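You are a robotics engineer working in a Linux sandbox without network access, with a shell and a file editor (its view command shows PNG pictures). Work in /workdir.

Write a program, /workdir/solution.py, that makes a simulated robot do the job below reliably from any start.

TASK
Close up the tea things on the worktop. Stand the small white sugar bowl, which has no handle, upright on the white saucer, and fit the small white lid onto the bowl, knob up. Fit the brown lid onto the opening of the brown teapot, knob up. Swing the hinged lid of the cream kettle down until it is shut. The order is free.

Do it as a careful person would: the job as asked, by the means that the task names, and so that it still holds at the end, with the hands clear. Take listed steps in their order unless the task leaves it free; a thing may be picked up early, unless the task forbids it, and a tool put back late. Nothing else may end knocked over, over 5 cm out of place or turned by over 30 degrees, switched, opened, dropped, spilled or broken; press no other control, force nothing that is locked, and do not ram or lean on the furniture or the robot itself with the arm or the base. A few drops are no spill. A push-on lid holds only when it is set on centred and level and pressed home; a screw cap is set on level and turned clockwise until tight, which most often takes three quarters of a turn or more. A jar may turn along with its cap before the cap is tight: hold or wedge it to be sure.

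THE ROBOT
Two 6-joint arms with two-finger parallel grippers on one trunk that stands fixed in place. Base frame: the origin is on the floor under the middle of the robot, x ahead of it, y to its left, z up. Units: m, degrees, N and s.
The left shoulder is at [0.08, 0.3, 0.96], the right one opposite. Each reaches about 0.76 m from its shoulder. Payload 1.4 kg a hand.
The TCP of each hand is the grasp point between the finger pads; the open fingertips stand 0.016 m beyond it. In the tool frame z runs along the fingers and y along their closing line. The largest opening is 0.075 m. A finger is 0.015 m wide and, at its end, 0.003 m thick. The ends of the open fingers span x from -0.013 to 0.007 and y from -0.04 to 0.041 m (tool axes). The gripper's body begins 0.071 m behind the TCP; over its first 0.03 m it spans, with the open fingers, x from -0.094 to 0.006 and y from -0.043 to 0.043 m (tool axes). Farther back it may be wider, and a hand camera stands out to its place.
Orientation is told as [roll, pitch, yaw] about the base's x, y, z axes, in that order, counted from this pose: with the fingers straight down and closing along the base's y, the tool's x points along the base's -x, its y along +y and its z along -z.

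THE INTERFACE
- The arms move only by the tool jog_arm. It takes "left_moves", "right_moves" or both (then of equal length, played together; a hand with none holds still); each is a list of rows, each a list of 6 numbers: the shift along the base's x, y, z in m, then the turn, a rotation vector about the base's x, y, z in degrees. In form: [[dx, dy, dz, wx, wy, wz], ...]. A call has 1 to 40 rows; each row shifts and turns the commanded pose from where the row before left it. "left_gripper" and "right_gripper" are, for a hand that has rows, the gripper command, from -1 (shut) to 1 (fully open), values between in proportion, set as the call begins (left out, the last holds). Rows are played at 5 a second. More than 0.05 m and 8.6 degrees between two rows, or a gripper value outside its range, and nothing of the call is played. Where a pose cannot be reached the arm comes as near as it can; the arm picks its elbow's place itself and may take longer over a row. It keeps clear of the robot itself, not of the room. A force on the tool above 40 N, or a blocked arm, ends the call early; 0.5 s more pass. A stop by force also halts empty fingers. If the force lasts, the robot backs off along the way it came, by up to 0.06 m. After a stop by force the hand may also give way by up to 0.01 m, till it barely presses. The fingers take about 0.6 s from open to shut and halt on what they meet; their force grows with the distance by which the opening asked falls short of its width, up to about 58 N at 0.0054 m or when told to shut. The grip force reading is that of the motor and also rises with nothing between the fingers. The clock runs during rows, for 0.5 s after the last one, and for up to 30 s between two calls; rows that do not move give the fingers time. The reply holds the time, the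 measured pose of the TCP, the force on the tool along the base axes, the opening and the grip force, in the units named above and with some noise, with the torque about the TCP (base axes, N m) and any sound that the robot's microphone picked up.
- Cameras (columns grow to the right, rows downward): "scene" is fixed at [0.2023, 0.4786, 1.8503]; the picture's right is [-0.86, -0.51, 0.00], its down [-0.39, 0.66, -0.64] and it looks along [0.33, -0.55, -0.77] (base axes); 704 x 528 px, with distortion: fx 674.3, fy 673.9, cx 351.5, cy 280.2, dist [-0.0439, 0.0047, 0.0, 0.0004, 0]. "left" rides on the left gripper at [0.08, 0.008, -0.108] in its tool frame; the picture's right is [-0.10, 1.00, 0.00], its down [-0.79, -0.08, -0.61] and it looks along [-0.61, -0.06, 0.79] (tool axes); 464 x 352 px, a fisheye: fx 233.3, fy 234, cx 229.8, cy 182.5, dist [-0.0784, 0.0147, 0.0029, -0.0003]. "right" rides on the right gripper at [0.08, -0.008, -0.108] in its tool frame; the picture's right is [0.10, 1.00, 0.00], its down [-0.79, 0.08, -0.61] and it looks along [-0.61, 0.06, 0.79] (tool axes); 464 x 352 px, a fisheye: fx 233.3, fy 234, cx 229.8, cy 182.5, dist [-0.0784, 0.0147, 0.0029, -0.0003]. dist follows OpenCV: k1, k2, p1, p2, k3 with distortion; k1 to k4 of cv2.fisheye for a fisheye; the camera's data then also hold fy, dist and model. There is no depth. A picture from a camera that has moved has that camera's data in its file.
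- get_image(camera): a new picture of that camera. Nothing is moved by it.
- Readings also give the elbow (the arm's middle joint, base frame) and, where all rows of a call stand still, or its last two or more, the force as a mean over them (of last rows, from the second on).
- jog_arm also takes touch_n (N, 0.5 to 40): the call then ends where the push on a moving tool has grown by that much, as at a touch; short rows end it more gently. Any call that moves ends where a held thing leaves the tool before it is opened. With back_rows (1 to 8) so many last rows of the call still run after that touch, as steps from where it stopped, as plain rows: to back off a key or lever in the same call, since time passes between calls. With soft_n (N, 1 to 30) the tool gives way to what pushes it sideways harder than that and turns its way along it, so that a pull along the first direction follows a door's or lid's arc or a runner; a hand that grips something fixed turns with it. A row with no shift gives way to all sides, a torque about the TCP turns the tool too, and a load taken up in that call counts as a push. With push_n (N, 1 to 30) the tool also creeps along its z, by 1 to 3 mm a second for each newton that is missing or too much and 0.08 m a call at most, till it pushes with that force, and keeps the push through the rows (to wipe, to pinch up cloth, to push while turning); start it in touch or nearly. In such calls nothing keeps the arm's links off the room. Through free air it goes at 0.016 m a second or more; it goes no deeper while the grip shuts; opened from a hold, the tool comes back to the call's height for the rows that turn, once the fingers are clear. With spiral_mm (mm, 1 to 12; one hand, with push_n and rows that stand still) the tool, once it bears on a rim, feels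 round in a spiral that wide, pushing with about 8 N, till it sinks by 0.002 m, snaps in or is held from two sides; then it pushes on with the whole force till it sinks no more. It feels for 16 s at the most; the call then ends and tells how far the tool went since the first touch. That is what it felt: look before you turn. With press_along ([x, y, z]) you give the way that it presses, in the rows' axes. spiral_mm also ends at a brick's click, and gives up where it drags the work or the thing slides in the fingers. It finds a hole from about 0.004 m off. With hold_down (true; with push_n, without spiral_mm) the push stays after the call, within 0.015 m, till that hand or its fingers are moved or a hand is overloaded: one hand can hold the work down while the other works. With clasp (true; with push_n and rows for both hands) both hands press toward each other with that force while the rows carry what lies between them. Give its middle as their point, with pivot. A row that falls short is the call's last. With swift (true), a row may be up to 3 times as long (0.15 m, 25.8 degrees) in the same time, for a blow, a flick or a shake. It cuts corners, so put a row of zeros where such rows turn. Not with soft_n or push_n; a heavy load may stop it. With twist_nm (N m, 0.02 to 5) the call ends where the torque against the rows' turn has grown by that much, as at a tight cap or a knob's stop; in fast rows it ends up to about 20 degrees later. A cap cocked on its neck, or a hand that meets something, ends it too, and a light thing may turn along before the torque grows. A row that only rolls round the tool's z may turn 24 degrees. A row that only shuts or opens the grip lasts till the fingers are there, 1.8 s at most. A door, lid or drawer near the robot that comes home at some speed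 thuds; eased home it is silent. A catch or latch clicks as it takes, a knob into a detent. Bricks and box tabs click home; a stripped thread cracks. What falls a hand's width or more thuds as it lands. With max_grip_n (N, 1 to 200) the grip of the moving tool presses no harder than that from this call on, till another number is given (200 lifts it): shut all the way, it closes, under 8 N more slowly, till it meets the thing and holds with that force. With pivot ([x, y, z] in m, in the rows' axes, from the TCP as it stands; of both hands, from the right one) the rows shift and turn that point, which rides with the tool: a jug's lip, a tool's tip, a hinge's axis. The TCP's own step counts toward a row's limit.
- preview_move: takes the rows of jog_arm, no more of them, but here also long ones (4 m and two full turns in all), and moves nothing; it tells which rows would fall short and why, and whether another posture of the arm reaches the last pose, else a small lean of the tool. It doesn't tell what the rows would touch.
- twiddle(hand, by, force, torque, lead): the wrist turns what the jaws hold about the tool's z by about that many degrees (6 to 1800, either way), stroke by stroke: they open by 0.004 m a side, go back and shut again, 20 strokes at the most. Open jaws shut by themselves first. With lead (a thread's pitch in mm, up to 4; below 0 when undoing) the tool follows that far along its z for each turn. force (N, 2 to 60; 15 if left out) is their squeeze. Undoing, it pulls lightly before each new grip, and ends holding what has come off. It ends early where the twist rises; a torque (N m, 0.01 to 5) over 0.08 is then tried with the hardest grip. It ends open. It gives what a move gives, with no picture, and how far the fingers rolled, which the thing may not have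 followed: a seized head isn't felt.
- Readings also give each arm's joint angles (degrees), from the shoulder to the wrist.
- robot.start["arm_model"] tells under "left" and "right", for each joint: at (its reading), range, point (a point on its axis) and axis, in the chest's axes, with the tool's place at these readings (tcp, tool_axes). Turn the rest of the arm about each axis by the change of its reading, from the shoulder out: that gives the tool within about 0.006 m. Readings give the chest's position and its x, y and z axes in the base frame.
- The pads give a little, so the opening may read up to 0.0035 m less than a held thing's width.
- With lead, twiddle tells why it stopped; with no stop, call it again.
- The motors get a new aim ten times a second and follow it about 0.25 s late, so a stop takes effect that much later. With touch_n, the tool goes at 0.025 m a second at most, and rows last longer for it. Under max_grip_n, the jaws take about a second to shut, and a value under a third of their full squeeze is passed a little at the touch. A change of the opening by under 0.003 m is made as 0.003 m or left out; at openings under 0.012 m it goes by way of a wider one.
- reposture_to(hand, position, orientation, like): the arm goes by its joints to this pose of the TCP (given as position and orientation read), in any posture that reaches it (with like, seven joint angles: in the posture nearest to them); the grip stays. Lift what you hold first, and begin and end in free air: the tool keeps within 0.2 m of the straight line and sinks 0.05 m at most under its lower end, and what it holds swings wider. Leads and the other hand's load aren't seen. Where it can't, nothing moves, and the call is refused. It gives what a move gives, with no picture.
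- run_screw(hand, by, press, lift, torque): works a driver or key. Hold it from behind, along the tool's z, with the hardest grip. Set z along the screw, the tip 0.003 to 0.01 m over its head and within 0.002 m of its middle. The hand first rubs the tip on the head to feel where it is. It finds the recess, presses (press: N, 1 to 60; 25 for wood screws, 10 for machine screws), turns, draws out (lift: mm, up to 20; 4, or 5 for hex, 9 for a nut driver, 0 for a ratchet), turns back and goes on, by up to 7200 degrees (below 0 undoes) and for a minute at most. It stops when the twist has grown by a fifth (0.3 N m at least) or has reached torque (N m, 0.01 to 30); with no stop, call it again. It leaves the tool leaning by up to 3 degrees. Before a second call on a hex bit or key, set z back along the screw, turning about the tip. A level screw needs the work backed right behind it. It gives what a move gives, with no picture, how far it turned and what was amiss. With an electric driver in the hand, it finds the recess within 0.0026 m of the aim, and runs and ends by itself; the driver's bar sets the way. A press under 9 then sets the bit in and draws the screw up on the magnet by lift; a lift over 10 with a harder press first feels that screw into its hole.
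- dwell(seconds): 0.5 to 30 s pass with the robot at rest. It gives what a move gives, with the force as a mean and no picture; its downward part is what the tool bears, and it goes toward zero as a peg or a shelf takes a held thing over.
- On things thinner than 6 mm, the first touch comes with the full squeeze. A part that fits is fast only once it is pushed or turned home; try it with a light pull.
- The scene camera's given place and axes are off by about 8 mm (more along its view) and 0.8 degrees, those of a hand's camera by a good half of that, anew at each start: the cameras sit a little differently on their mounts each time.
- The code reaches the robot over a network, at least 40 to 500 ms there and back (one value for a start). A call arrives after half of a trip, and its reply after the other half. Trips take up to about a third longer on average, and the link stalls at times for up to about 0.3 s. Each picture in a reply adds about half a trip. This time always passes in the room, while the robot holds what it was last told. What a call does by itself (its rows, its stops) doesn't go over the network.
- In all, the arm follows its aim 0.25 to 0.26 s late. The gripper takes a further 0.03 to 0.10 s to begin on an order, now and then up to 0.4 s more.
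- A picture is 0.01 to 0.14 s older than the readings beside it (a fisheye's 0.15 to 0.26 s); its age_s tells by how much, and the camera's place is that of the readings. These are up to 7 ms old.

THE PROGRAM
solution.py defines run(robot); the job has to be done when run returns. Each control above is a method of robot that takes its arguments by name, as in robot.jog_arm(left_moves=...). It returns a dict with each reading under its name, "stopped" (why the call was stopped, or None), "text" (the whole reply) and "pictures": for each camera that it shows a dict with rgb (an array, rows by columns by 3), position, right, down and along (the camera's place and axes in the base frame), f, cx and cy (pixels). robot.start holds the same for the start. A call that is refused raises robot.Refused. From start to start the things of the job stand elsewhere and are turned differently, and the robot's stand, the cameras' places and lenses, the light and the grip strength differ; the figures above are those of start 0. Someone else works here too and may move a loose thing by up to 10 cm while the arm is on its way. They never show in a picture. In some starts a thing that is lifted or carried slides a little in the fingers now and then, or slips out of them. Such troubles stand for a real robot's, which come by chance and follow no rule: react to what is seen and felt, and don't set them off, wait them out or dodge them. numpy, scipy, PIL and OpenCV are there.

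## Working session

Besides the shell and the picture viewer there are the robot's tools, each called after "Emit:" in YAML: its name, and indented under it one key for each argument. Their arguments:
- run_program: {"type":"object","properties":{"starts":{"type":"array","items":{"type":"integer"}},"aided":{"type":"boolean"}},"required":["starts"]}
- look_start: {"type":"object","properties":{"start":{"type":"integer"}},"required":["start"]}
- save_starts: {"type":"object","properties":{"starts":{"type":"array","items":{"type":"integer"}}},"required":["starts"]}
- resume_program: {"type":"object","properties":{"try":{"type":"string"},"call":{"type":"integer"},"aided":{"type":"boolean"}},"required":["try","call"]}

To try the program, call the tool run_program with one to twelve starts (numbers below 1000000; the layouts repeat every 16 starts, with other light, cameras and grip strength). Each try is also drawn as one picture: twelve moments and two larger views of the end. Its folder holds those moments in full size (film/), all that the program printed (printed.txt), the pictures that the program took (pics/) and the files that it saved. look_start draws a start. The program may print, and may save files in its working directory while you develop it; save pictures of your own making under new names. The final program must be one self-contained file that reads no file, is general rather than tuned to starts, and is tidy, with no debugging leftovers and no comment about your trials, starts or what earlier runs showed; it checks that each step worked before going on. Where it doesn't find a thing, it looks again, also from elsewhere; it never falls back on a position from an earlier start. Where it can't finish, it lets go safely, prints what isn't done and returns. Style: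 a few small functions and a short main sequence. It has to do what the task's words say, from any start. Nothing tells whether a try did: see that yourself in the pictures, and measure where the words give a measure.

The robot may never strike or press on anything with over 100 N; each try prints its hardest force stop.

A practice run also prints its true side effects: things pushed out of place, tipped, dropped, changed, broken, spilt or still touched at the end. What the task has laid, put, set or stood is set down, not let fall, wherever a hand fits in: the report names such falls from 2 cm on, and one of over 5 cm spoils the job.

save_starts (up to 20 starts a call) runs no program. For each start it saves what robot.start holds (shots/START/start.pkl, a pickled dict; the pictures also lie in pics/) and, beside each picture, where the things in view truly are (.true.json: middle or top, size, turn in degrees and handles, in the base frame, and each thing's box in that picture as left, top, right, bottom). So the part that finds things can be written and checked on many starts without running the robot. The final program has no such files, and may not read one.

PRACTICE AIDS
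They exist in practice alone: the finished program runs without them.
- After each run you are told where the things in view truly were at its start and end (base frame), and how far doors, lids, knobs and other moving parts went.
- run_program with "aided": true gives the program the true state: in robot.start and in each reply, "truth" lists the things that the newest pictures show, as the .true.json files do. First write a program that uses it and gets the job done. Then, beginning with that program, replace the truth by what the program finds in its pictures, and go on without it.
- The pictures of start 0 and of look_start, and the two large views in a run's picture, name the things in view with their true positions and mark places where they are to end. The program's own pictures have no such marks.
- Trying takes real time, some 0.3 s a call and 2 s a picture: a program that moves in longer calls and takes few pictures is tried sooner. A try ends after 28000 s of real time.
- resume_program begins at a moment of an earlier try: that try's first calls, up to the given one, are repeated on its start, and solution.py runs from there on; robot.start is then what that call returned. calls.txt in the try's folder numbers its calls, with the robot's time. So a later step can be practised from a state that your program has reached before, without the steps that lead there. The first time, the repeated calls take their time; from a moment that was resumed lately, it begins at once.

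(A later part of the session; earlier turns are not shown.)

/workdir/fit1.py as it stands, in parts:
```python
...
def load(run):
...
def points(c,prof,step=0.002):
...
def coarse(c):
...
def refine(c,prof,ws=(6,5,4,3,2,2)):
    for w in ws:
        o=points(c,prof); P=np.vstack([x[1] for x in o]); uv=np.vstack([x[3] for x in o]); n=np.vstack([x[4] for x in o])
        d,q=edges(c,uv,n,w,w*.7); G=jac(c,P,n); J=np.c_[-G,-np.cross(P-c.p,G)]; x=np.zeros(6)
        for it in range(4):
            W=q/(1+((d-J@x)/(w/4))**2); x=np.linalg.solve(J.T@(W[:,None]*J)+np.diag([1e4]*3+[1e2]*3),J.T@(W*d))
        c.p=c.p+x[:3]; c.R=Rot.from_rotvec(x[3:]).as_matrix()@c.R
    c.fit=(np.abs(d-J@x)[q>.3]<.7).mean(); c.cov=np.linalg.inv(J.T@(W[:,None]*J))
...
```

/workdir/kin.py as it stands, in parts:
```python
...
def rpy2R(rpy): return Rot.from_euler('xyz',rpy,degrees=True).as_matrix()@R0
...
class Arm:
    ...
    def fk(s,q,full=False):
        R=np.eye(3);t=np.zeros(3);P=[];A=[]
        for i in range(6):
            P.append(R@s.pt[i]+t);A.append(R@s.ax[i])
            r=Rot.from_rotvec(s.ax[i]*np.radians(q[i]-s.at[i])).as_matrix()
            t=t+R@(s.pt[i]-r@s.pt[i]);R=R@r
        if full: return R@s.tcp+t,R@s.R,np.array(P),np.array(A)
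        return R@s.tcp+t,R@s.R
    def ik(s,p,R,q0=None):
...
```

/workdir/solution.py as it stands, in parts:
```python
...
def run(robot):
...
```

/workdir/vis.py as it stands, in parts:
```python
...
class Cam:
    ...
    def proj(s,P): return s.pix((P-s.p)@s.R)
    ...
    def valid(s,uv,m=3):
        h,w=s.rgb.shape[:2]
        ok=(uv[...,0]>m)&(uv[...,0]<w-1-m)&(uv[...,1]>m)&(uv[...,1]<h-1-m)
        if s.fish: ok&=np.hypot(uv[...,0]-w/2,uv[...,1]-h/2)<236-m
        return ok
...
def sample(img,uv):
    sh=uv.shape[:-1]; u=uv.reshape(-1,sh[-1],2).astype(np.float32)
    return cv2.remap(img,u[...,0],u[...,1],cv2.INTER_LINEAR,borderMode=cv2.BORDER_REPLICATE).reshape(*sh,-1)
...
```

```bash
cd /workdir; python3 -c "import matplotlib" 2>&1; cat > t6.py <<'EOF'
from kin import *
import sys
np.set_printoptions(precision=2,suppress=True,linewidth=190)
for run in('runs/004_start1','runs/004_start2'):
  st,L=pickle.load(open(run+'/log.pkl','rb'))
  for side in('right','left'):
    A=Arm(st,side); D=[];Tq=[]
    for tag,s,p,R,r in L:
        if s!=side or not tag: continue
        qr=np.array(r[s+'_joint angles'])[A.idx]; qc=A.ik(p,R,qr)[0]; qm=A.ik(np.array(r[s+'_position']),rpy2R(r[s+'_orientation']),qr)[0]
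        a,b,P,Ax=A.fk(qm,True); J=np.vstack([np.cross(Ax,a-P).T,Ax.T]); tau=J.T@np.r_[r[s+'_contact_force'],r[s+'_ft_torque']]
        if tag=='far': q0=qc
        D.append(qc-qm);Tq.append(tau)
        if run[-1]=='1' and side=='right': print(tag,'c',qc-q0,'m',qm-q0,'c-m',qc-qm,'tau',tau)
    D=np.array(D);Tq=np.array(Tq)
    print(run,side,'slope',np.array([np.polyfit(D[:,j],Tq[:,j],1) for j in range(6)]).T.round(2).tolist(),'corr',np.array([np.corrcoef(D[:,j],Tq[:,j])[0,1] for j in range(6)]))
    print('  lag pct',np.percentile(D,[5,50,95],axis=0).round(2).tolist())
EOF
python3 t6.py
```

```text
Traceback (most recent call last):
  File "<string>", line 1, in <module>
    import matplotlib
ModuleNotFoundError: No module named 'matplotlib'
far c [0. 0. 0. 0. 0. 0.] m [-0.05 -0.18 -0.85  1.52  0.23  0.38] c-m [ 0.05  0.18  0.85 -1.52 -0.23 -0.38] tau [-0.36  1.16  2.73  2.42  0.15 -0.02]
rest c [ 0. -0.  0. -0.  0.  0.] m [-0.05 -0.28 -0.64  1.33  0.23  0.38] c-m [ 0.05  0.28  0.64 -1.33 -0.23 -0.38] tau [-0.31  1.26  2.13  1.7   0.1   0.02]
rest c [-0. -0.  0. -0. -0. -0.] m [-0.03 -0.24 -0.73  1.37  0.24  0.39] c-m [ 0.03  0.24  0.73 -1.37 -0.24 -0.39] tau [-0.83  0.4   1.6   1.58  0.25 -0.04]
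ramp c [-0. -0.  0. -0. -0. -0.] m [-0.03 -0.23 -0.77  1.4   0.24  0.39] c-m [ 0.03  0.23  0.78 -1.41 -0.24 -0.39] tau [-0.31  1.1   2.06  1.71  0.11  0.03]
ramp c [0.2  0.2  0.21 0.2  0.2  0.2 ] m [ 0.09 -0.22 -0.55  0.77  0.34  0.45] c-m [ 0.11  0.42  0.75 -0.57 -0.14 -0.25] tau [-0.49 -0.31  0.49  0.75  0.13 -0.05]
ramp c [0.4  0.4  0.41 0.4  0.4  0.4 ] m [ 0.37  0.24 -0.84  1.2   0.47  0.63] c-m [ 0.03  0.16  1.25 -0.81 -0.07 -0.23] tau [-0.16 -0.64 -0.47 -0.16  0.02 -0.06]
ramp c [0.6  0.6  0.61 0.6  0.6  0.6 ] m [ 0.44  0.28 -0.12  0.94  0.42  0.68] c-m [ 0.16  0.31  0.73 -0.35  0.18 -0.08] tau [-0.46 -1.96 -2.84 -2.04  0.11 -0.09]
ramp c [0.8  0.8  0.81 0.8  0.8  0.8 ] m [ 0.53  0.86 -0.41  1.55  0.47  0.75] c-m [ 0.27 -0.06  1.22 -0.76  0.33  0.05] tau [-0.34  0.43  0.9   0.76  0.09 -0.07]
ramp c [1.   1.   1.01 1.   1.   1.  ] m [ 0.77  0.95 -0.11  1.55  0.48  0.85] c-m [ 0.23  0.04  1.11 -0.56  0.52  0.15] tau [-0.2  -0.21  0.14  0.26  0.06 -0.04]
ramp c [1.2  1.2  1.21 1.2  1.2  1.2 ] m [1.05 1.08 0.42 1.51 0.92 1.22] c-m [ 0.15  0.12  0.79 -0.31  0.28 -0.02] tau [-0.28  1.21  2.52  2.06  0.02  0.03]
ramp c [1.4  1.4  1.41 1.4  1.4  1.4 ] m [1.3  1.06 1.14 1.41 1.2  1.4 ] c-m [ 0.1   0.34  0.26 -0.02  0.2   0.  ] tau [-0.62  1.73  3.1   2.42  0.12 -0.02]
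ramp c [1.6  1.6  1.61 1.59 1.6  1.6 ] m [1.43 1.14 1.3  1.57 1.19 1.49] c-m [0.17 0.45 0.31 0.03 0.41 0.11] tau [-0.55 -0.78 -1.21 -0.91  0.16 -0.05]
ramp c [1.4  1.4  1.41 1.4  1.4  1.4 ] m [1.43 1.12 1.39 1.51 1.29 1.49] c-m [-0.03  0.28  0.02 -0.12  0.11 -0.09] tau [ 0.26  0.76  1.83  1.57 -0.08  0.05]
ramp c [1.2  1.2  1.21 1.2  1.2  1.2 ] m [1.19 1.16 0.56 1.79 1.18 1.45] c-m [ 0.01  0.04  0.65 -0.6   0.02 -0.25] tau [ 0.24 -1.   -1.84 -1.44 -0.08  0.02]
ramp c [1.   1.   1.01 1.   1.   1.  ] m [1.28 1.19 0.69 1.34 1.22 1.31] c-m [-0.28 -0.19  0.32 -0.34 -0.22 -0.31] tau [-0.36 -0.09  0.25  0.32  0.1  -0.03]
ramp c [0.8  0.8  0.81 0.8  0.8  0.8 ] m [1.11 1.22 0.48 1.51 1.09 0.89] c-m [-0.31 -0.42  0.32 -0.72 -0.29 -0.09] tau [ 0.27  0.67  0.84  0.53 -0.06  0.09]
ramp c [0.6  0.6  0.61 0.6  0.6  0.6 ] m [0.92 1.15 0.36 1.4  0.92 0.83] c-m [-0.32 -0.55  0.25 -0.81 -0.32 -0.23] tau [ 0.66  0.16 -0.03 -0.1  -0.18  0.09]
ramp c [0.4  0.4  0.41 0.4  0.4  0.4 ] m [0.77 1.25 0.02 1.14 0.8  0.79] c-m [-0.37 -0.85  0.38 -0.74 -0.4  -0.39] tau [ 0.27  2.04  1.73  0.78 -0.08  0.03]
ramp c [0.2  0.2  0.21 0.2  0.2  0.2 ] m [0.5  1.1  0.07 0.74 0.53 0.49] c-m [-0.3  -0.9   0.14 -0.54 -0.33 -0.29] tau [ 0.48  1.72  2.61  1.91 -0.09  0.11]
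ramp c [ 0.   -0.    0.01 -0.    0.   -0.  ] m [ 0.39  0.95 -0.35  0.7   0.53  0.47] c-m [-0.39 -0.96  0.36 -0.71 -0.53 -0.47] tau [ 0.68  1.25  1.17  0.61 -0.19  0.11]
ramp c [-0.2  -0.2  -0.19 -0.2  -0.2  -0.2 ] m [ 0.16  0.79 -0.66  0.48  0.09  0.21] c-m [-0.36 -0.99  0.47 -0.68 -0.29 -0.41] tau [ 0.24 -0.76 -2.05 -1.82 -0.1  -0.01]
ramp c [-0.4 -0.4 -0.4 -0.4 -0.4 -0.4] m [-0.23  0.56 -1.13  0.46 -0.38 -0.13] c-m [-0.17 -0.96  0.73 -0.87 -0.02 -0.27] tau [ 0.69 -0.72 -2.17 -1.95 -0.2   0.12]
ramp c [-0.6  -0.6  -0.59 -0.6  -0.6  -0.6 ] m [-0.26  0.19 -0.77 -0.33 -0.16 -0.32] c-m [-0.34 -0.8   0.17 -0.28 -0.44 -0.28] tau [ 0.45  1.2   1.62  1.15 -0.15  0.07]
ramp c [-0.8 -0.8 -0.8 -0.8 -0.8 -0.8] m [-0.42  0.15 -1.73  0.07 -0.21 -0.35] c-m [-0.38 -0.96  0.93 -0.87 -0.59 -0.45] tau [-0.09  1.15  2.49  2.13  0.04  0.  ]
ramp c [-1. -1. -1. -1. -1. -1.] m [-0.66 -0.04 -1.59 -0.37 -0.65 -0.7 ] c-m [-0.34 -0.96  0.59 -0.64 -0.35 -0.3 ] tau [ 0.26 -0.88 -2.02 -1.73 -0.09  0.05]
ramp c [-1.2  -1.2  -1.19 -1.2  -1.2  -1.2 ] m [-0.85 -0.13 -1.62 -0.55 -0.74 -0.69] c-m [-0.35 -1.07  0.43 -0.66 -0.46 -0.51] tau [ 0.36  0.64  0.87  0.62 -0.05  0.07]
ramp c [-1.4  -1.4  -1.39 -1.4  -1.4  -1.4 ] m [-1.16 -0.61 -1.44 -1.05 -1.09 -1.27] c-m [-0.24 -0.79  0.04 -0.35 -0.31 -0.13] tau [ 0.34 -1.61 -3.21 -2.67 -0.1   0.  ]
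ramp c [-1.6  -1.6  -1.59 -1.6  -1.6  -1.6 ] m [-1.25 -0.81 -1.87 -1.12 -1.08 -1.3 ] c-m [-0.35 -0.79  0.28 -0.49 -0.52 -0.3 ] tau [ 0.16  1.65  1.95  1.27 -0.03  0.04]
ramp c [-0.   -0.    0.01 -0.01 -0.   -0.  ] m [-0.18 -0.6  -0.79 -0.11 -0.37  0.  ] c-m [ 0.18  0.6   0.8   0.1   0.37 -0.  ] tau [-0.58 -1.51 -1.4  -0.74  0.15 -0.06]
ramp c [1.6  1.6  1.61 1.59 1.6  1.6 ] m [1.34 1.06 0.91 1.24 1.2  1.53] c-m [0.26 0.53 0.7  0.35 0.4  0.07] tau [-0.48 -0.89 -0.52 -0.12  0.13 -0.07]
ramp c [ 0. -0.  0. -0.  0. -0.] m [ 0.21  0.94 -0.78  0.94  0.32  0.25] c-m [-0.21 -0.95  0.78 -0.94 -0.32 -0.25] tau [ 0.18  0.03 -0.51 -0.54 -0.05  0.09]
ramp c [-1.6  -1.6  -1.59 -1.6  -1.6  -1.6 ] m [-1.37 -0.21 -2.21 -0.69 -1.14 -1.49] c-m [-0.23 -1.39  0.61 -0.92 -0.46 -0.11] tau [ 0.16  0.24 -1.23 -1.51 -0.    0.06]
ramp c [-0.   -0.    0.01 -0.   -0.   -0.  ] m [-0.07 -0.1  -0.67 -0.03 -0.   -0.21] c-m [0.07 0.1  0.68 0.02 0.   0.21] tau [-0.72 -0.75 -0.69 -0.36  0.21 -0.08]
rand c [ 0.31  0.74  0.3  -1.18  0.81  0.4 ] m [-0.07  0.16 -0.31 -0.55 -0.    0.13] c-m [ 0.38  0.58  0.61 -0.63  0.82  0.28] tau [ 0.07 -1.63 -1.7  -0.97 -0.02 -0.07]
rand c [-0.48  0.52  0.33  0.26  0.03  0.49] m [-0.28  0.34  0.2  -0.04  0.02  0.3 ] c-m [-0.2   0.18  0.13  0.3   0.01  0.19] tau [ 0.38 -0.79 -0.91 -0.59 -0.11 -0.03]
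rand c [-0.66 -0.15 -0.43  0.54  0.04 -0.26] m [-0.46  0.43 -0.93  1.09 -0.13 -0.09] c-m [-0.21 -0.58  0.5  -0.56  0.17 -0.18] tau [-0.09  2.02  3.29  2.5   0.04  0.05]
rand c [-0.7  -0.23  0.01 -0.25  1.16  0.91] m [-0.58  0.29 -0.48  0.19  0.56  0.81] c-m [-0.12 -0.52  0.49 -0.44  0.61  0.09] tau [ 0.26 -0.32 -1.37 -1.31 -0.12 -0.02]
rand c [-2.44 -1.7  -0.15 -0.38  0.19  0.2 ] m [-2.23 -0.85 -0.28 -0.06  0.44  0.42] c-m [-0.21 -0.85  0.13 -0.32 -0.25 -0.22] tau [-0.13 -1.19 -2.37 -1.94  0.07  0.03]
rand c [ 1.91 -1.   -0.33  1.83  0.58  0.6 ] m [ 1.83 -0.82 -0.77  2.    0.56  0.54] c-m [ 0.07 -0.18  0.44 -0.17  0.02  0.05] tau [-0.26  1.8   3.36  2.73  0.06 -0.08]
rand c [-0.46 -1.49  0.16  0.09 -1.1  -0.61] m [-0.21 -0.94 -0.55  0.79 -1.08 -0.41] c-m [-0.25 -0.55  0.7  -0.69 -0.02 -0.21] tau [-0.07 -1.22 -2.32 -1.87  0.07  0.04]
rand c [-0.06 -0.85 -0.08  0.08  0.03 -0.46] m [-0.16 -0.83 -0.57  0.79 -0.44 -0.38] c-m [ 0.09 -0.03  0.49 -0.71  0.47 -0.08] tau [-0.04  1.45  2.77  2.29  0.02 -0.01]
rand c [ 0.53  0.8   0.3  -0.74  0.66 -0.45] m [ 0.45  0.17  0.1  -0.27  0.67 -0.37] c-m [ 0.08  0.63  0.2  -0.48 -0.01 -0.08] tau [ 0.21  1.03  2.19  1.88 -0.05  0.02]
rand c [ 0.79 -0.97  0.83 -0.02 -1.12 -0.28] m [ 0.51 -0.06  0.61 -0.04 -1.07 -0.4 ] c-m [ 0.28 -0.9   0.22  0.02 -0.06  0.12] tau [ 0.08  0.6   0.44  0.17  0.   -0.  ]
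rand c [ 0.05  0.24 -0.88 -1.    0.18 -0.42] m [ 0.25  0.07 -1.65  0.07 -0.05 -0.31] c-m [-0.2   0.17  0.77 -1.07  0.23 -0.11] tau [ 0.16  0.46  1.35  1.26 -0.03  0.03]
rand c [ 0.21  0.68 -1.48  0.22  1.1  -0.27] m [ 0.31  0.28 -1.82  0.34  0.88 -0.23] c-m [-0.09  0.4   0.35 -0.11  0.22 -0.04] tau [ 0.34 -1.15 -0.63 -0.07 -0.15 -0.03]
rand c [-0.73  0.67  0.23  0.8  -0.31 -1.33] m [-0.39  0.34 -0.16  0.61 -0.11 -0.87] c-m [-0.34  0.33  0.4   0.19 -0.2  -0.47] tau [-0.01  1.17  2.93  2.54  0.01  0.03]
rand c [-0.1  -0.4   0.7   0.17 -1.47 -1.08] m [-0.14  0.43 -0.21  0.89 -0.81 -1.02] c-m [ 0.04 -0.83  0.92 -0.71 -0.66 -0.06] tau [ 0.31  0.66  0.57  0.27 -0.08 -0.  ]
rand c [ 0.8   0.61 -0.57 -0.    0.4   0.42] m [ 0.71  0.54 -0.54  0.4   0.4   0.36] c-m [ 0.08  0.07 -0.04 -0.4   0.    0.06] tau [-0.41  1.88  3.33  2.66  0.07 -0.08]
rand c [ 0.79  0.23 -0.08 -0.24  0.95 -2.03] m [ 0.67  0.51 -0.95  0.49  0.6  -1.68] c-m [ 0.12 -0.28  0.87 -0.73  0.35 -0.34] tau [ 0.11 -1.79 -2.67 -1.95 -0.07  0.06]
rand c [-0.12  0.03 -1.28  0.3  -0.59  0.78] m [ 0.29  0.46 -1.46  0.79 -0.14  0.73] c-m [-0.41 -0.43  0.18 -0.49 -0.44  0.04] tau [-0.28  2.19  3.71  2.91  0.1  -0.08]
rand c [-0.11  0.6   1.1   0.34 -0.79 -1.36] m [ 0.19  0.53  0.12  0.74 -0.34 -0.83] c-m [-0.3   0.07  0.98 -0.4  -0.45 -0.54] tau [ 0.19 -1.45 -1.95 -1.34 -0.04  0.08]
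rand c [ 1.58 -0.1  -0.61  0.13 -0.17  0.77] m [ 1.43  0.41 -0.51  0.69 -0.39  0.66] c-m [ 0.15 -0.52 -0.11 -0.56  0.21  0.11] tau [-0.68 -0.58 -1.54 -1.35  0.18 -0.11]
rand c [ 0.03  0.01 -0.64  0.42 -0.93  0.6 ] m [ 0.34  0.46 -1.4   0.92 -0.7   0.77] c-m [-0.31 -0.45  0.76 -0.5  -0.23 -0.17] tau [ 0.16 -1.34 -2.55 -2.06 -0.03  0.04]
rand c [ 1.37 -1.37 -2.21  0.55  2.29 -0.9 ] m [ 1.4   0.1  -2.87  1.46  2.52 -0.4 ] c-m [-0.03 -1.48  0.65 -0.91 -0.23 -0.5 ] tau [-0.86  2.08  1.71  0.76  0.24 -0.02]
rand c [-1.13  0.53 -0.75 -0.46 -0.31  0.48] m [-0.76  0.1  -1.19 -0.11  0.44  0.35] c-m [-0.36  0.43  0.44 -0.35 -0.75  0.13] tau [ 0.69 -1.83 -2.4  -1.64 -0.18  0.07]
rand c [-0.36  0.25 -0.15 -0.76 -0.29 -0.86] m [-0.47  0.18 -1.04 -0.04 -0.03 -0.44] c-m [ 0.1   0.07  0.89 -0.72 -0.26 -0.42] tau [-1.05  0.25  1.23  1.2   0.28 -0.02]
rand c [ 0.01 -1.01 -0.98  1.31 -0.05 -0.05] m [-0.12 -0.1  -1.14  0.93 -0.12 -0.01] c-m [ 0.13 -0.92  0.16  0.37  0.07 -0.03] tau [-0.68  0.49  0.11 -0.17  0.2  -0.06]
rand c [ 0.46 -0.38 -0.2   0.38  0.25 -1.04] m [ 0.39 -0.22 -0.61  0.62  0.08 -0.92] c-m [ 0.07 -0.16  0.41 -0.24  0.18 -0.12] tau [ 0.07 -1.36 -3.12 -2.67 -0.05  0.03]
runs/004_start1 right slope [[-1.12, -0.5, -0.77, -0.54, 0.08, -0.15], [-0.14, 0.01, 0.65, -0.08, 0.02, -0.02]] corr [-0.58 -0.24 -0.12 -0.14  0.22 -0.52]
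  lag pct [[-0.37, -1.0, 0.04, -1.34, -0.54, -0.48], [-0.03, -0.17, 0.49, -0.56, -0.11, -0.15], [0.26, 0.54, 1.0, 0.21, 0.48, 0.16]]
runs/004_start1 left slope [[-0.76, -0.37, -1.27, 0.14, 0.03, -0.1], [-0.07, 0.82, -7.67, -0.42, 0.01, -0.0]] corr [-0.57 -0.2  -0.46  0.04  0.09 -0.49]
  lag pct [[-0.41, 1.01, -6.93, 4.03, -0.73, -0.47], [-0.11, 1.82, -6.33, 4.49, -0.25, -0.11], [0.21, 2.5, -5.44, 5.02, 0.3, 0.36]]
runs/004_start2 right slope [[-0.96, -0.34, -0.21, -0.23, 0.16, -0.14], [0.01, 0.07, 0.12, -0.08, -0.01, -0.0]] corr [-0.64 -0.21 -0.05 -0.06  0.38 -0.61]
  lag pct [[-0.38, -1.09, -0.49, -0.98, -0.44, -0.48], [-0.06, -0.2, 0.35, -0.4, -0.07, -0.16], [0.3, 0.68, 0.89, 0.36, 0.45, 0.31]]
runs/004_start2 left slope [[-0.55, -0.15, -0.65, -0.1, -0.05, -0.13], [-0.04, 0.52, -3.79, 0.83, 0.01, 0.01]] corr [-0.35 -0.09 -0.21 -0.03 -0.11 -0.56]
  lag pct [[-0.35, 0.8, -7.47, 4.43, -0.5, -0.34], [-0.02, 1.6, -6.58, 4.86, -0.06, 0.04], [0.28, 2.35, -5.8, 5.37, 0.31, 0.57]]
```

```bash
cd /workdir; python3 -c "
import pickle
st,L=pickle.load(open('runs/004_start1/log.pkl','rb'))
for tag,s,p,R,r in L[:3]+L[6:7]:
    print(tag,s,p,r['stopped'],[l for l in r['text'].split('\n') if not l.startswith(('chest','left_','right_'))],r[s+'_position'],[k for k in r if not k.startswith(('left_','right_'))])
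print([l for l in L[6][4]['text'].split('\n') if 'force' in l])
import numpy as np
for run in ('0','5','9'):
    st,L=pickle.load(open(f'runs/003_start{run}/log.pkl','rb')); T={t['name']:t['centre'] for t in st['truth']}; h=[]
    for l in L:
        if l[0]=='jog': h.append((l[1],l[4][l[1]+'_position']))
        for t in l[4].get('truth',[]):
            if t['name'] in T and t['centre']!=T[t['name']]: print(run,t['name'],T[t['name']],t['centre'],h[-3:])
            T[t['name']]=t['centre']
"

```

```text
 left [0.2366 0.4632 1.05  ] None ['time_s: 0.8', 'left hand out of reach, approached as far as the arm can: row 1 (row 1: joint 4 at its end (1 is at the shoulder); short by 0.015 m and 0.0 degrees)', "left joints allow a turn about the tool's z of: [60.0, -150.0]"] [0.2364, 0.4629, 1.0347] ['stopped', 'text', 'time_s', 'left hand out of reach, approached as far as the arm can', "left joints allow a turn about the tool's z of", 'chest position', 'chest axes', 'pictures']
 right [ 0.4961 -0.3015  1.05  ] None ['time_s: 1.6', "right joints allow a turn about the tool's z of: [120.0, -120.0]"] [0.4962, -0.302, 1.0523] ['stopped', 'text', 'time_s', "right joints allow a turn about the tool's z of", 'chest position', 'chest axes', 'pictures']
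 left [0.33 0.33 1.15] None ['time_s: 3.5', "left joints allow a turn about the tool's z of: [120.0, -130.0]"] [0.3294, 0.3316, 1.1311] ['stopped', 'text', 'time_s', "left joints allow a turn about the tool's z of", 'chest position', 'chest axes', 'pictures']
rest right [ 0.6  -0.23  1.11] None ['time_s: 10.8', "right joints allow a turn about the tool's z of: [120.0, -120.0]"] [0.5964, -0.2312, 1.1133] ['stopped', 'text', 'time_s', "right joints allow a turn about the tool's z of", 'chest position', 'chest axes', 'pictures']
['left_contact_force: [-0.2, 0.8, -2.4]', 'left_mean force: [-0.6, 0.74, -2.24]', 'left_gripper_force: 0.0', 'right_contact_force: [-6.0, -2.3, -2.5]', 'right_mean force: [-5.64, -1.09, -3.25]', 'right_gripper_force: 0.2']
0 teapot lid [0.441, -0.226, 0.93] [0.465, -0.284, 0.93] [('right', [0.4046, -0.1101, 1.019]), ('right', [0.401, -0.1293, 0.9964]), ('right', [0.4081, -0.2067, 1.0032])]
5 sugar bowl lid [0.43, -0.03, 0.928] [0.375, -0.021, 0.928] [('left', [0.4041, -0.0, 1.0157]), ('left', [0.4184, -0.0249, 1.0086]), ('left', [0.4089, 0.0063, 0.9983])]
9 sugar bowl [0.557, 0.001, 0.942] [0.517, -0.051, 0.943] [('left', [0.3334, -0.0756, 0.9927]), ('left', [0.361, -0.0464, 1.0051]), ('left', [0.47, 0.0193, 1.0025])]
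9 sugar bowl [0.517, -0.051, 0.943] [0.512, -0.058, 0.942] [('left', [0.3334, -0.0756, 0.9927]), ('left', [0.361, -0.0464, 1.0051]), ('left', [0.47, 0.0193, 1.0025])]
```

```bash
cd /workdir
cat > t7.py <<'EOF'
from fit1 import *
import json
np.set_printoptions(precision=2,suppress=True,linewidth=190)
C,prof=pickle.load(open('cams2.pkl','rb'))
S=[]
for i in range(20):
    st=pickle.load(open(f'shots/{i}/start.pkl','rb')); T={t['name']:t for t in json.load(open(f'shots/{i}/pics/000_scene.true.json'))['things']}
    c=Cam(st['pictures']['scene']); c.T={k:np.r_[T[k]['centre'][:2],.91] for k in prof if k in T and k!='kettle'}
    c.T['kettle']=np.r_[T['kettle lid']['pivot'][:2],.91]-[0,.0626,0]; c.mask=np.zeros(c.rgb.shape[:2]); c.run=i; c.side='scene'
    coarse(c); refine(c,prof); S.append(c)
print('scene fits',np.array([c.fit for c in S]))
print('scene err mm',np.std([c.R0.T@(c.p-c.p0) for c in S],0)*1000,np.std([Rot.from_matrix(c.R0.T@c.R).as_rotvec(degrees=True) for c in S],0))
pickle.dump(S,open('scenes.pkl','wb'))
def feat(v): l=np.log(v+4.); return np.stack([l.mean(-1),l[...,0]-l[...,1],l[...,1]-l[...,2]],-1)
R={}
for c in S+C:
    g=np.stack(np.meshgrid(np.arange(.4,.8,.01),np.arange(-.35,.16,.01),[.91]),-1).reshape(-1,3); uv=c.proj(g); ok=c.valid(uv,5)&(((g-c.p)@c.R)[:,2]>0); uv=uv[ok]
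    uv=uv[c.mask[uv[:,1].astype(int),uv[:,0].astype(int)]==0]
    if len(uv)<100: continue
    im=cv2.GaussianBlur(c.rgb.astype(np.float32),(0,0),1)
    f=feat(sample(im,uv[None])[0]); ref=np.median(f,0)
    if c.side=='scene': print(c.run,ref,end='; ')
    elif c.run.endswith('start4') and c.side=='left': print('hand',ref,feat(np.median(c.rgb[325:345,200:260].reshape(-1,3),0)))
    for k,P,Pl,uv,n,Sx in points(c,prof):
        if len(P)<20: continue
        for nm,d in(('in',-3),('out',3)):
            R.setdefault((k,nm,c.side=='scene'),[]).append(feat(sample(im,(uv+d*n)[None])[0])-ref)
print()
for k in sorted(R): print(k,np.percentile(np.vstack(R[k]),[10,50,90],axis=0).T.round(2).tolist())
EOF
python3 t7.py
```

```text
scene fits [0.78 0.78 0.79 0.8  0.75 0.75 0.81 0.76 0.81 0.79 0.76 0.79 0.77 0.81 0.81 0.8  0.76 0.84 0.79 0.84]
scene err mm [ 5.3   5.48 10.04] [0.36 0.35 0.49]
0 [4.55 0.26 0.32]; 1 [4.54 0.27 0.34]; 2 [4.57 0.26 0.29]; 3 [4.62 0.26 0.33]; 4 [4.37 0.27 0.28]; 5 [4.66 0.21 0.29]; 6 [4.47 0.27 0.26]; 7 [4.55 0.27 0.3 ]; 8 [4.59 0.23 0.31]; 9 [4.51 0.31 0.34]; 10 [4.6  0.23 0.26]; 11 [4.64 0.29 0.32]; 12 [4.63 0.27 0.29]; 13 [4.41 0.27 0.27]; 14 [4.45 0.29 0.33]; 15 [4.53 0.27 0.28]; 16 [4.55 0.23 0.28]; 17 [4.51 0.27 0.32]; 18 [4.53 0.25 0.28]; 19 [4.61 0.23 0.29]; hand [4.66 0.23 0.31] [3.91 0.15 0.11]
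hand [4.76 0.22 0.29] [3.96 0.16 0.08]
hand [4.71 0.24 0.31] [3.93 0.15 0.11]
hand [4.66 0.21 0.28] [3.83 0.16 0.09]
hand [4.75 0.22 0.3 ] [3.91 0.15 0.11]
hand [4.68 0.23 0.3 ] [3.93 0.17 0.11]
hand [4.71 0.23 0.3 ] [3.88 0.18 0.09]
hand [4.64 0.25 0.31] [3.95 0.16 0.1 ]
hand [4.63 0.25 0.32] [3.97 0.16 0.1 ]
hand [4.6  0.25 0.31] [3.89 0.17 0.11]
hand [4.58 0.26 0.32] [3.87 0.16 0.09]
hand [4.73 0.25 0.32] [4.01 0.15 0.1 ]
hand [4.59 0.26 0.3 ] [3.92 0.17 0.09]
hand [4.55 0.26 0.31] [3.82 0.16 0.12]
hand [4.68 0.26 0.32] [3.99 0.16 0.1 ]
hand [4.66 0.26 0.31] [3.96 0.18 0.08]
hand [4.65 0.27 0.33] [4.03 0.15 0.1 ]

('kettle', 'in', False) [[-0.77, 0.15, 0.51], [-0.15, -0.1, -0.02], [-0.15, -0.05, -0.0]]
('kettle', 'in', True) [[-0.64, -0.2, 0.46], [-0.14, -0.1, -0.06], [-0.2, -0.1, -0.03]]
('kettle', 'out', False) [[-0.48, 0.08, 0.49], [-0.18, -0.1, 0.04], [-0.14, -0.08, 0.03]]
('kettle', 'out', True) [[-0.68, -0.27, 0.05], [-0.11, -0.04, 0.02], [-0.21, -0.08, 0.02]]
('saucer', 'in', False) [[0.22, 0.5, 0.6], [-0.18, -0.15, -0.11], [-0.13, -0.09, -0.04]]
('saucer', 'in', True) [[0.45, 0.51, 0.58], [-0.19, -0.17, -0.16], [-0.14, -0.12, -0.08]]
('saucer', 'out', False) [[-0.48, -0.02, 0.4], [-0.13, 0.01, 0.04], [-0.07, 0.02, 0.06]]
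('saucer', 'out', True) [[-0.24, -0.05, 0.07], [-0.03, 0.01, 0.03], [-0.03, 0.01, 0.04]]
('sugar bowl', 'in', False) [[-0.35, 0.2, 0.53], [-0.17, -0.13, -0.04], [-0.14, -0.1, -0.05]]
('sugar bowl', 'in', True) [[0.05, 0.35, 0.59], [-0.19, -0.16, -0.11], [-0.17, -0.14, -0.09]]
('sugar bowl', 'out', False) [[-0.39, -0.02, 0.35], [-0.14, -0.03, 0.04], [-0.14, -0.02, 0.05]]
('sugar bowl', 'out', True) [[-0.38, -0.04, 0.18], [-0.15, -0.0, 0.03], [-0.17, -0.01, 0.04]]
('sugar bowl lid', 'in', False) [[0.04, 0.4, 0.64], [-0.19, -0.15, -0.1], [-0.16, -0.11, -0.06]]
('sugar bowl lid', 'in', True) [[0.26, 0.54, 0.69], [-0.2, -0.18, -0.16], [-0.18, -0.15, -0.12]]
('sugar bowl lid', 'out', False) [[-0.4, -0.07, 0.24], [-0.12, 0.01, 0.05], [-0.09, 0.02, 0.09]]
('sugar bowl lid', 'out', True) [[-0.23, 0.06, 0.51], [-0.19, -0.03, 0.02], [-0.17, -0.01, 0.03]]
('teapot', 'in', False) [[-0.74, -0.46, -0.2], [0.0, 0.06, 0.12], [-0.12, -0.04, 0.03]]
('teapot', 'in', True) [[-0.63, -0.44, -0.34], [0.01, 0.07, 0.11], [-0.11, -0.05, 0.01]]
('teapot', 'out', False) [[-0.51, -0.04, 0.39], [-0.16, -0.03, 0.06], [-0.12, -0.05, 0.03]]
('teapot', 'out', True) [[-0.7, -0.28, -0.07], [-0.03, 0.01, 0.07], [-0.15, -0.03, 0.01]]
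('teapot lid', 'in', False) [[-0.75, -0.51, -0.31], [0.02, 0.07, 0.11], [-0.1, -0.04, 0.02]]
('teapot lid', 'in', True) [[-0.56, -0.44, -0.35], [0.04, 0.08, 0.11], [-0.09, -0.04, 0.01]]
('teapot lid', 'out', False) [[-0.38, -0.11, 0.05], [-0.08, 0.01, 0.06], [-0.08, 0.01, 0.06]]
('teapot lid', 'out', True) [[-0.52, -0.18, -0.04], [-0.02, 0.01, 0.07], [-0.08, -0.01, 0.02]]
```

```bash
cd /workdir; cat > t8.py <<'EOF'
from fit1 import *
from kin import rpy2R
C,prof=pickle.load(open('cams2.pkl','rb')); S=pickle.load(open('scenes.pkl','rb'))
c=[c for c in C if c.run.endswith('start4') and c.side=='left'][0]
Rt=rpy2R(c.r['left_orientation']); Rm=Rt.T@c.R0; pm=np.array([.08,.008,-.108])+Rm@[-.0053,-.0032,-.0072]
def ray(x,y): return Rm@c.ray([[x/3+70-.33,y/3+135-.33]])[0]
def tri(a,b,dy):
    r1,r2=ray(*a),ray(*b); s=np.linalg.lstsq(np.c_[r1,-r2],[0,dy,0],rcond=None)[0]; return (pm+s[0]*r1)*1000
for a,b in(((335,93),(413,87)),((292,168),(378,163)),((140,348),(238,345)),((130,375),(228,388))): print('-',tri(a,b,-.01845))
for a,b in(((683,67),(602,73)),((740,140),(648,145)),((880,265),(778,273)),((928,370),(829,398))): print('+',tri(a,b,.01845))
for p,y in(((343,100),-1),((350,135),-1),((353,300),-1),((357,462),-1),((675,75),1),((676,110),1),((690,250),1),((703,378),1)):
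    r=ray(*p); print('inner',(pm+r*(y*.0375-pm[1])/r[1])*1000)
def onz(c,u,z=.91): r=c.R@c.ray([u])[0]; return (c.p+r*(z-c.p[2])/r[2])*1000
print('table corners s6',onz(S[6],(526,745-528)),onz(S[6],(262,630-528)),onz(S[6],(430,920-528)),'s5',onz(S[5],(1182-704,247)),onz(S[5],(880-704,204)),'s0',onz(S[0],(262,142)),onz(S[0],(470,340)))
# kettle lid close-ups
out=[]
for c in C:
    p=c.T['kettle']+[0,.055,.255]; u=c.proj(p); d=np.linalg.norm(p-c.p)
    if c.valid(u,35) and not c.mask[int(u[1])-12:int(u[1])+12,int(u[0])-12:int(u[0])+12].any() and d<.4:
        w=int(233*.19/d); out.append((d,cv2.resize(cv2.getRectSubPix(c.rgb,(w,w),tuple(u.tolist()))[::-1,::-1],(300,300),interpolation=cv2.INTER_CUBIC)))
out=[o[1] for o in out]; out=out[::max(1,len(out)//6)][:6]
for i in(5,8,9,12,14,0):
    c=S[i]; p=c.T['kettle']+[0,.045,.235]; u=c.proj(p); w=int(c.f[0]*.19/np.linalg.norm(p-c.p)); out.append(cv2.resize(cv2.getRectSubPix(c.rgb,(w,w),tuple(u.tolist())),(300,300),interpolation=cv2.INTER_CUBIC))
m=np.vstack([np.hstack(out[:6]),np.hstack(out[-6:])]); cv2.imwrite('v/a.png',(255*(m/255.)**.7)[:,:,::-1])
EOF
python3 t8.py
```

```text
- [  3.  -38.8  20.9]
- [  1.8 -44.1  -4.2]
- [  8.1 -59.2 -55.3]
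- [  6.3 -60.8 -59.7]
+ [ 5.6 40.3 16.1]
+ [  6.3  45.2 -11.9]
+ [ 10.3  58.2 -50.4]
+ [  3.4  63.5 -67.5]
inner [  0.4 -37.5  21.6]
inner [ -8.7 -37.5  20.1]
inner [-31.5 -37.5 -11.9]
inner [-49.8 -37.5 -44.9]
inner [ 6.2 37.5 12.2]
inner [-1.  37.5  9.3]
inner [-21.3  37.5 -13.4]
inner [-35.4  37.5 -37.3]
table corners s6 [ 330.1 -443.4  910. ] [ 934.3 -429.5  910. ] [313.3 -29.7 910. ] s5 [ 329.3 -540.3  910. ] [ 957.3 -536.9  910. ] s0 [ 975.7 -434.3  910. ] [ 367.3 -186.2  910. ][ WARN:0@0.654] global loadsave.cpp:1063 imwrite_ Unsupported depth image for selected encoder is fallbacked to CV_8U.
```

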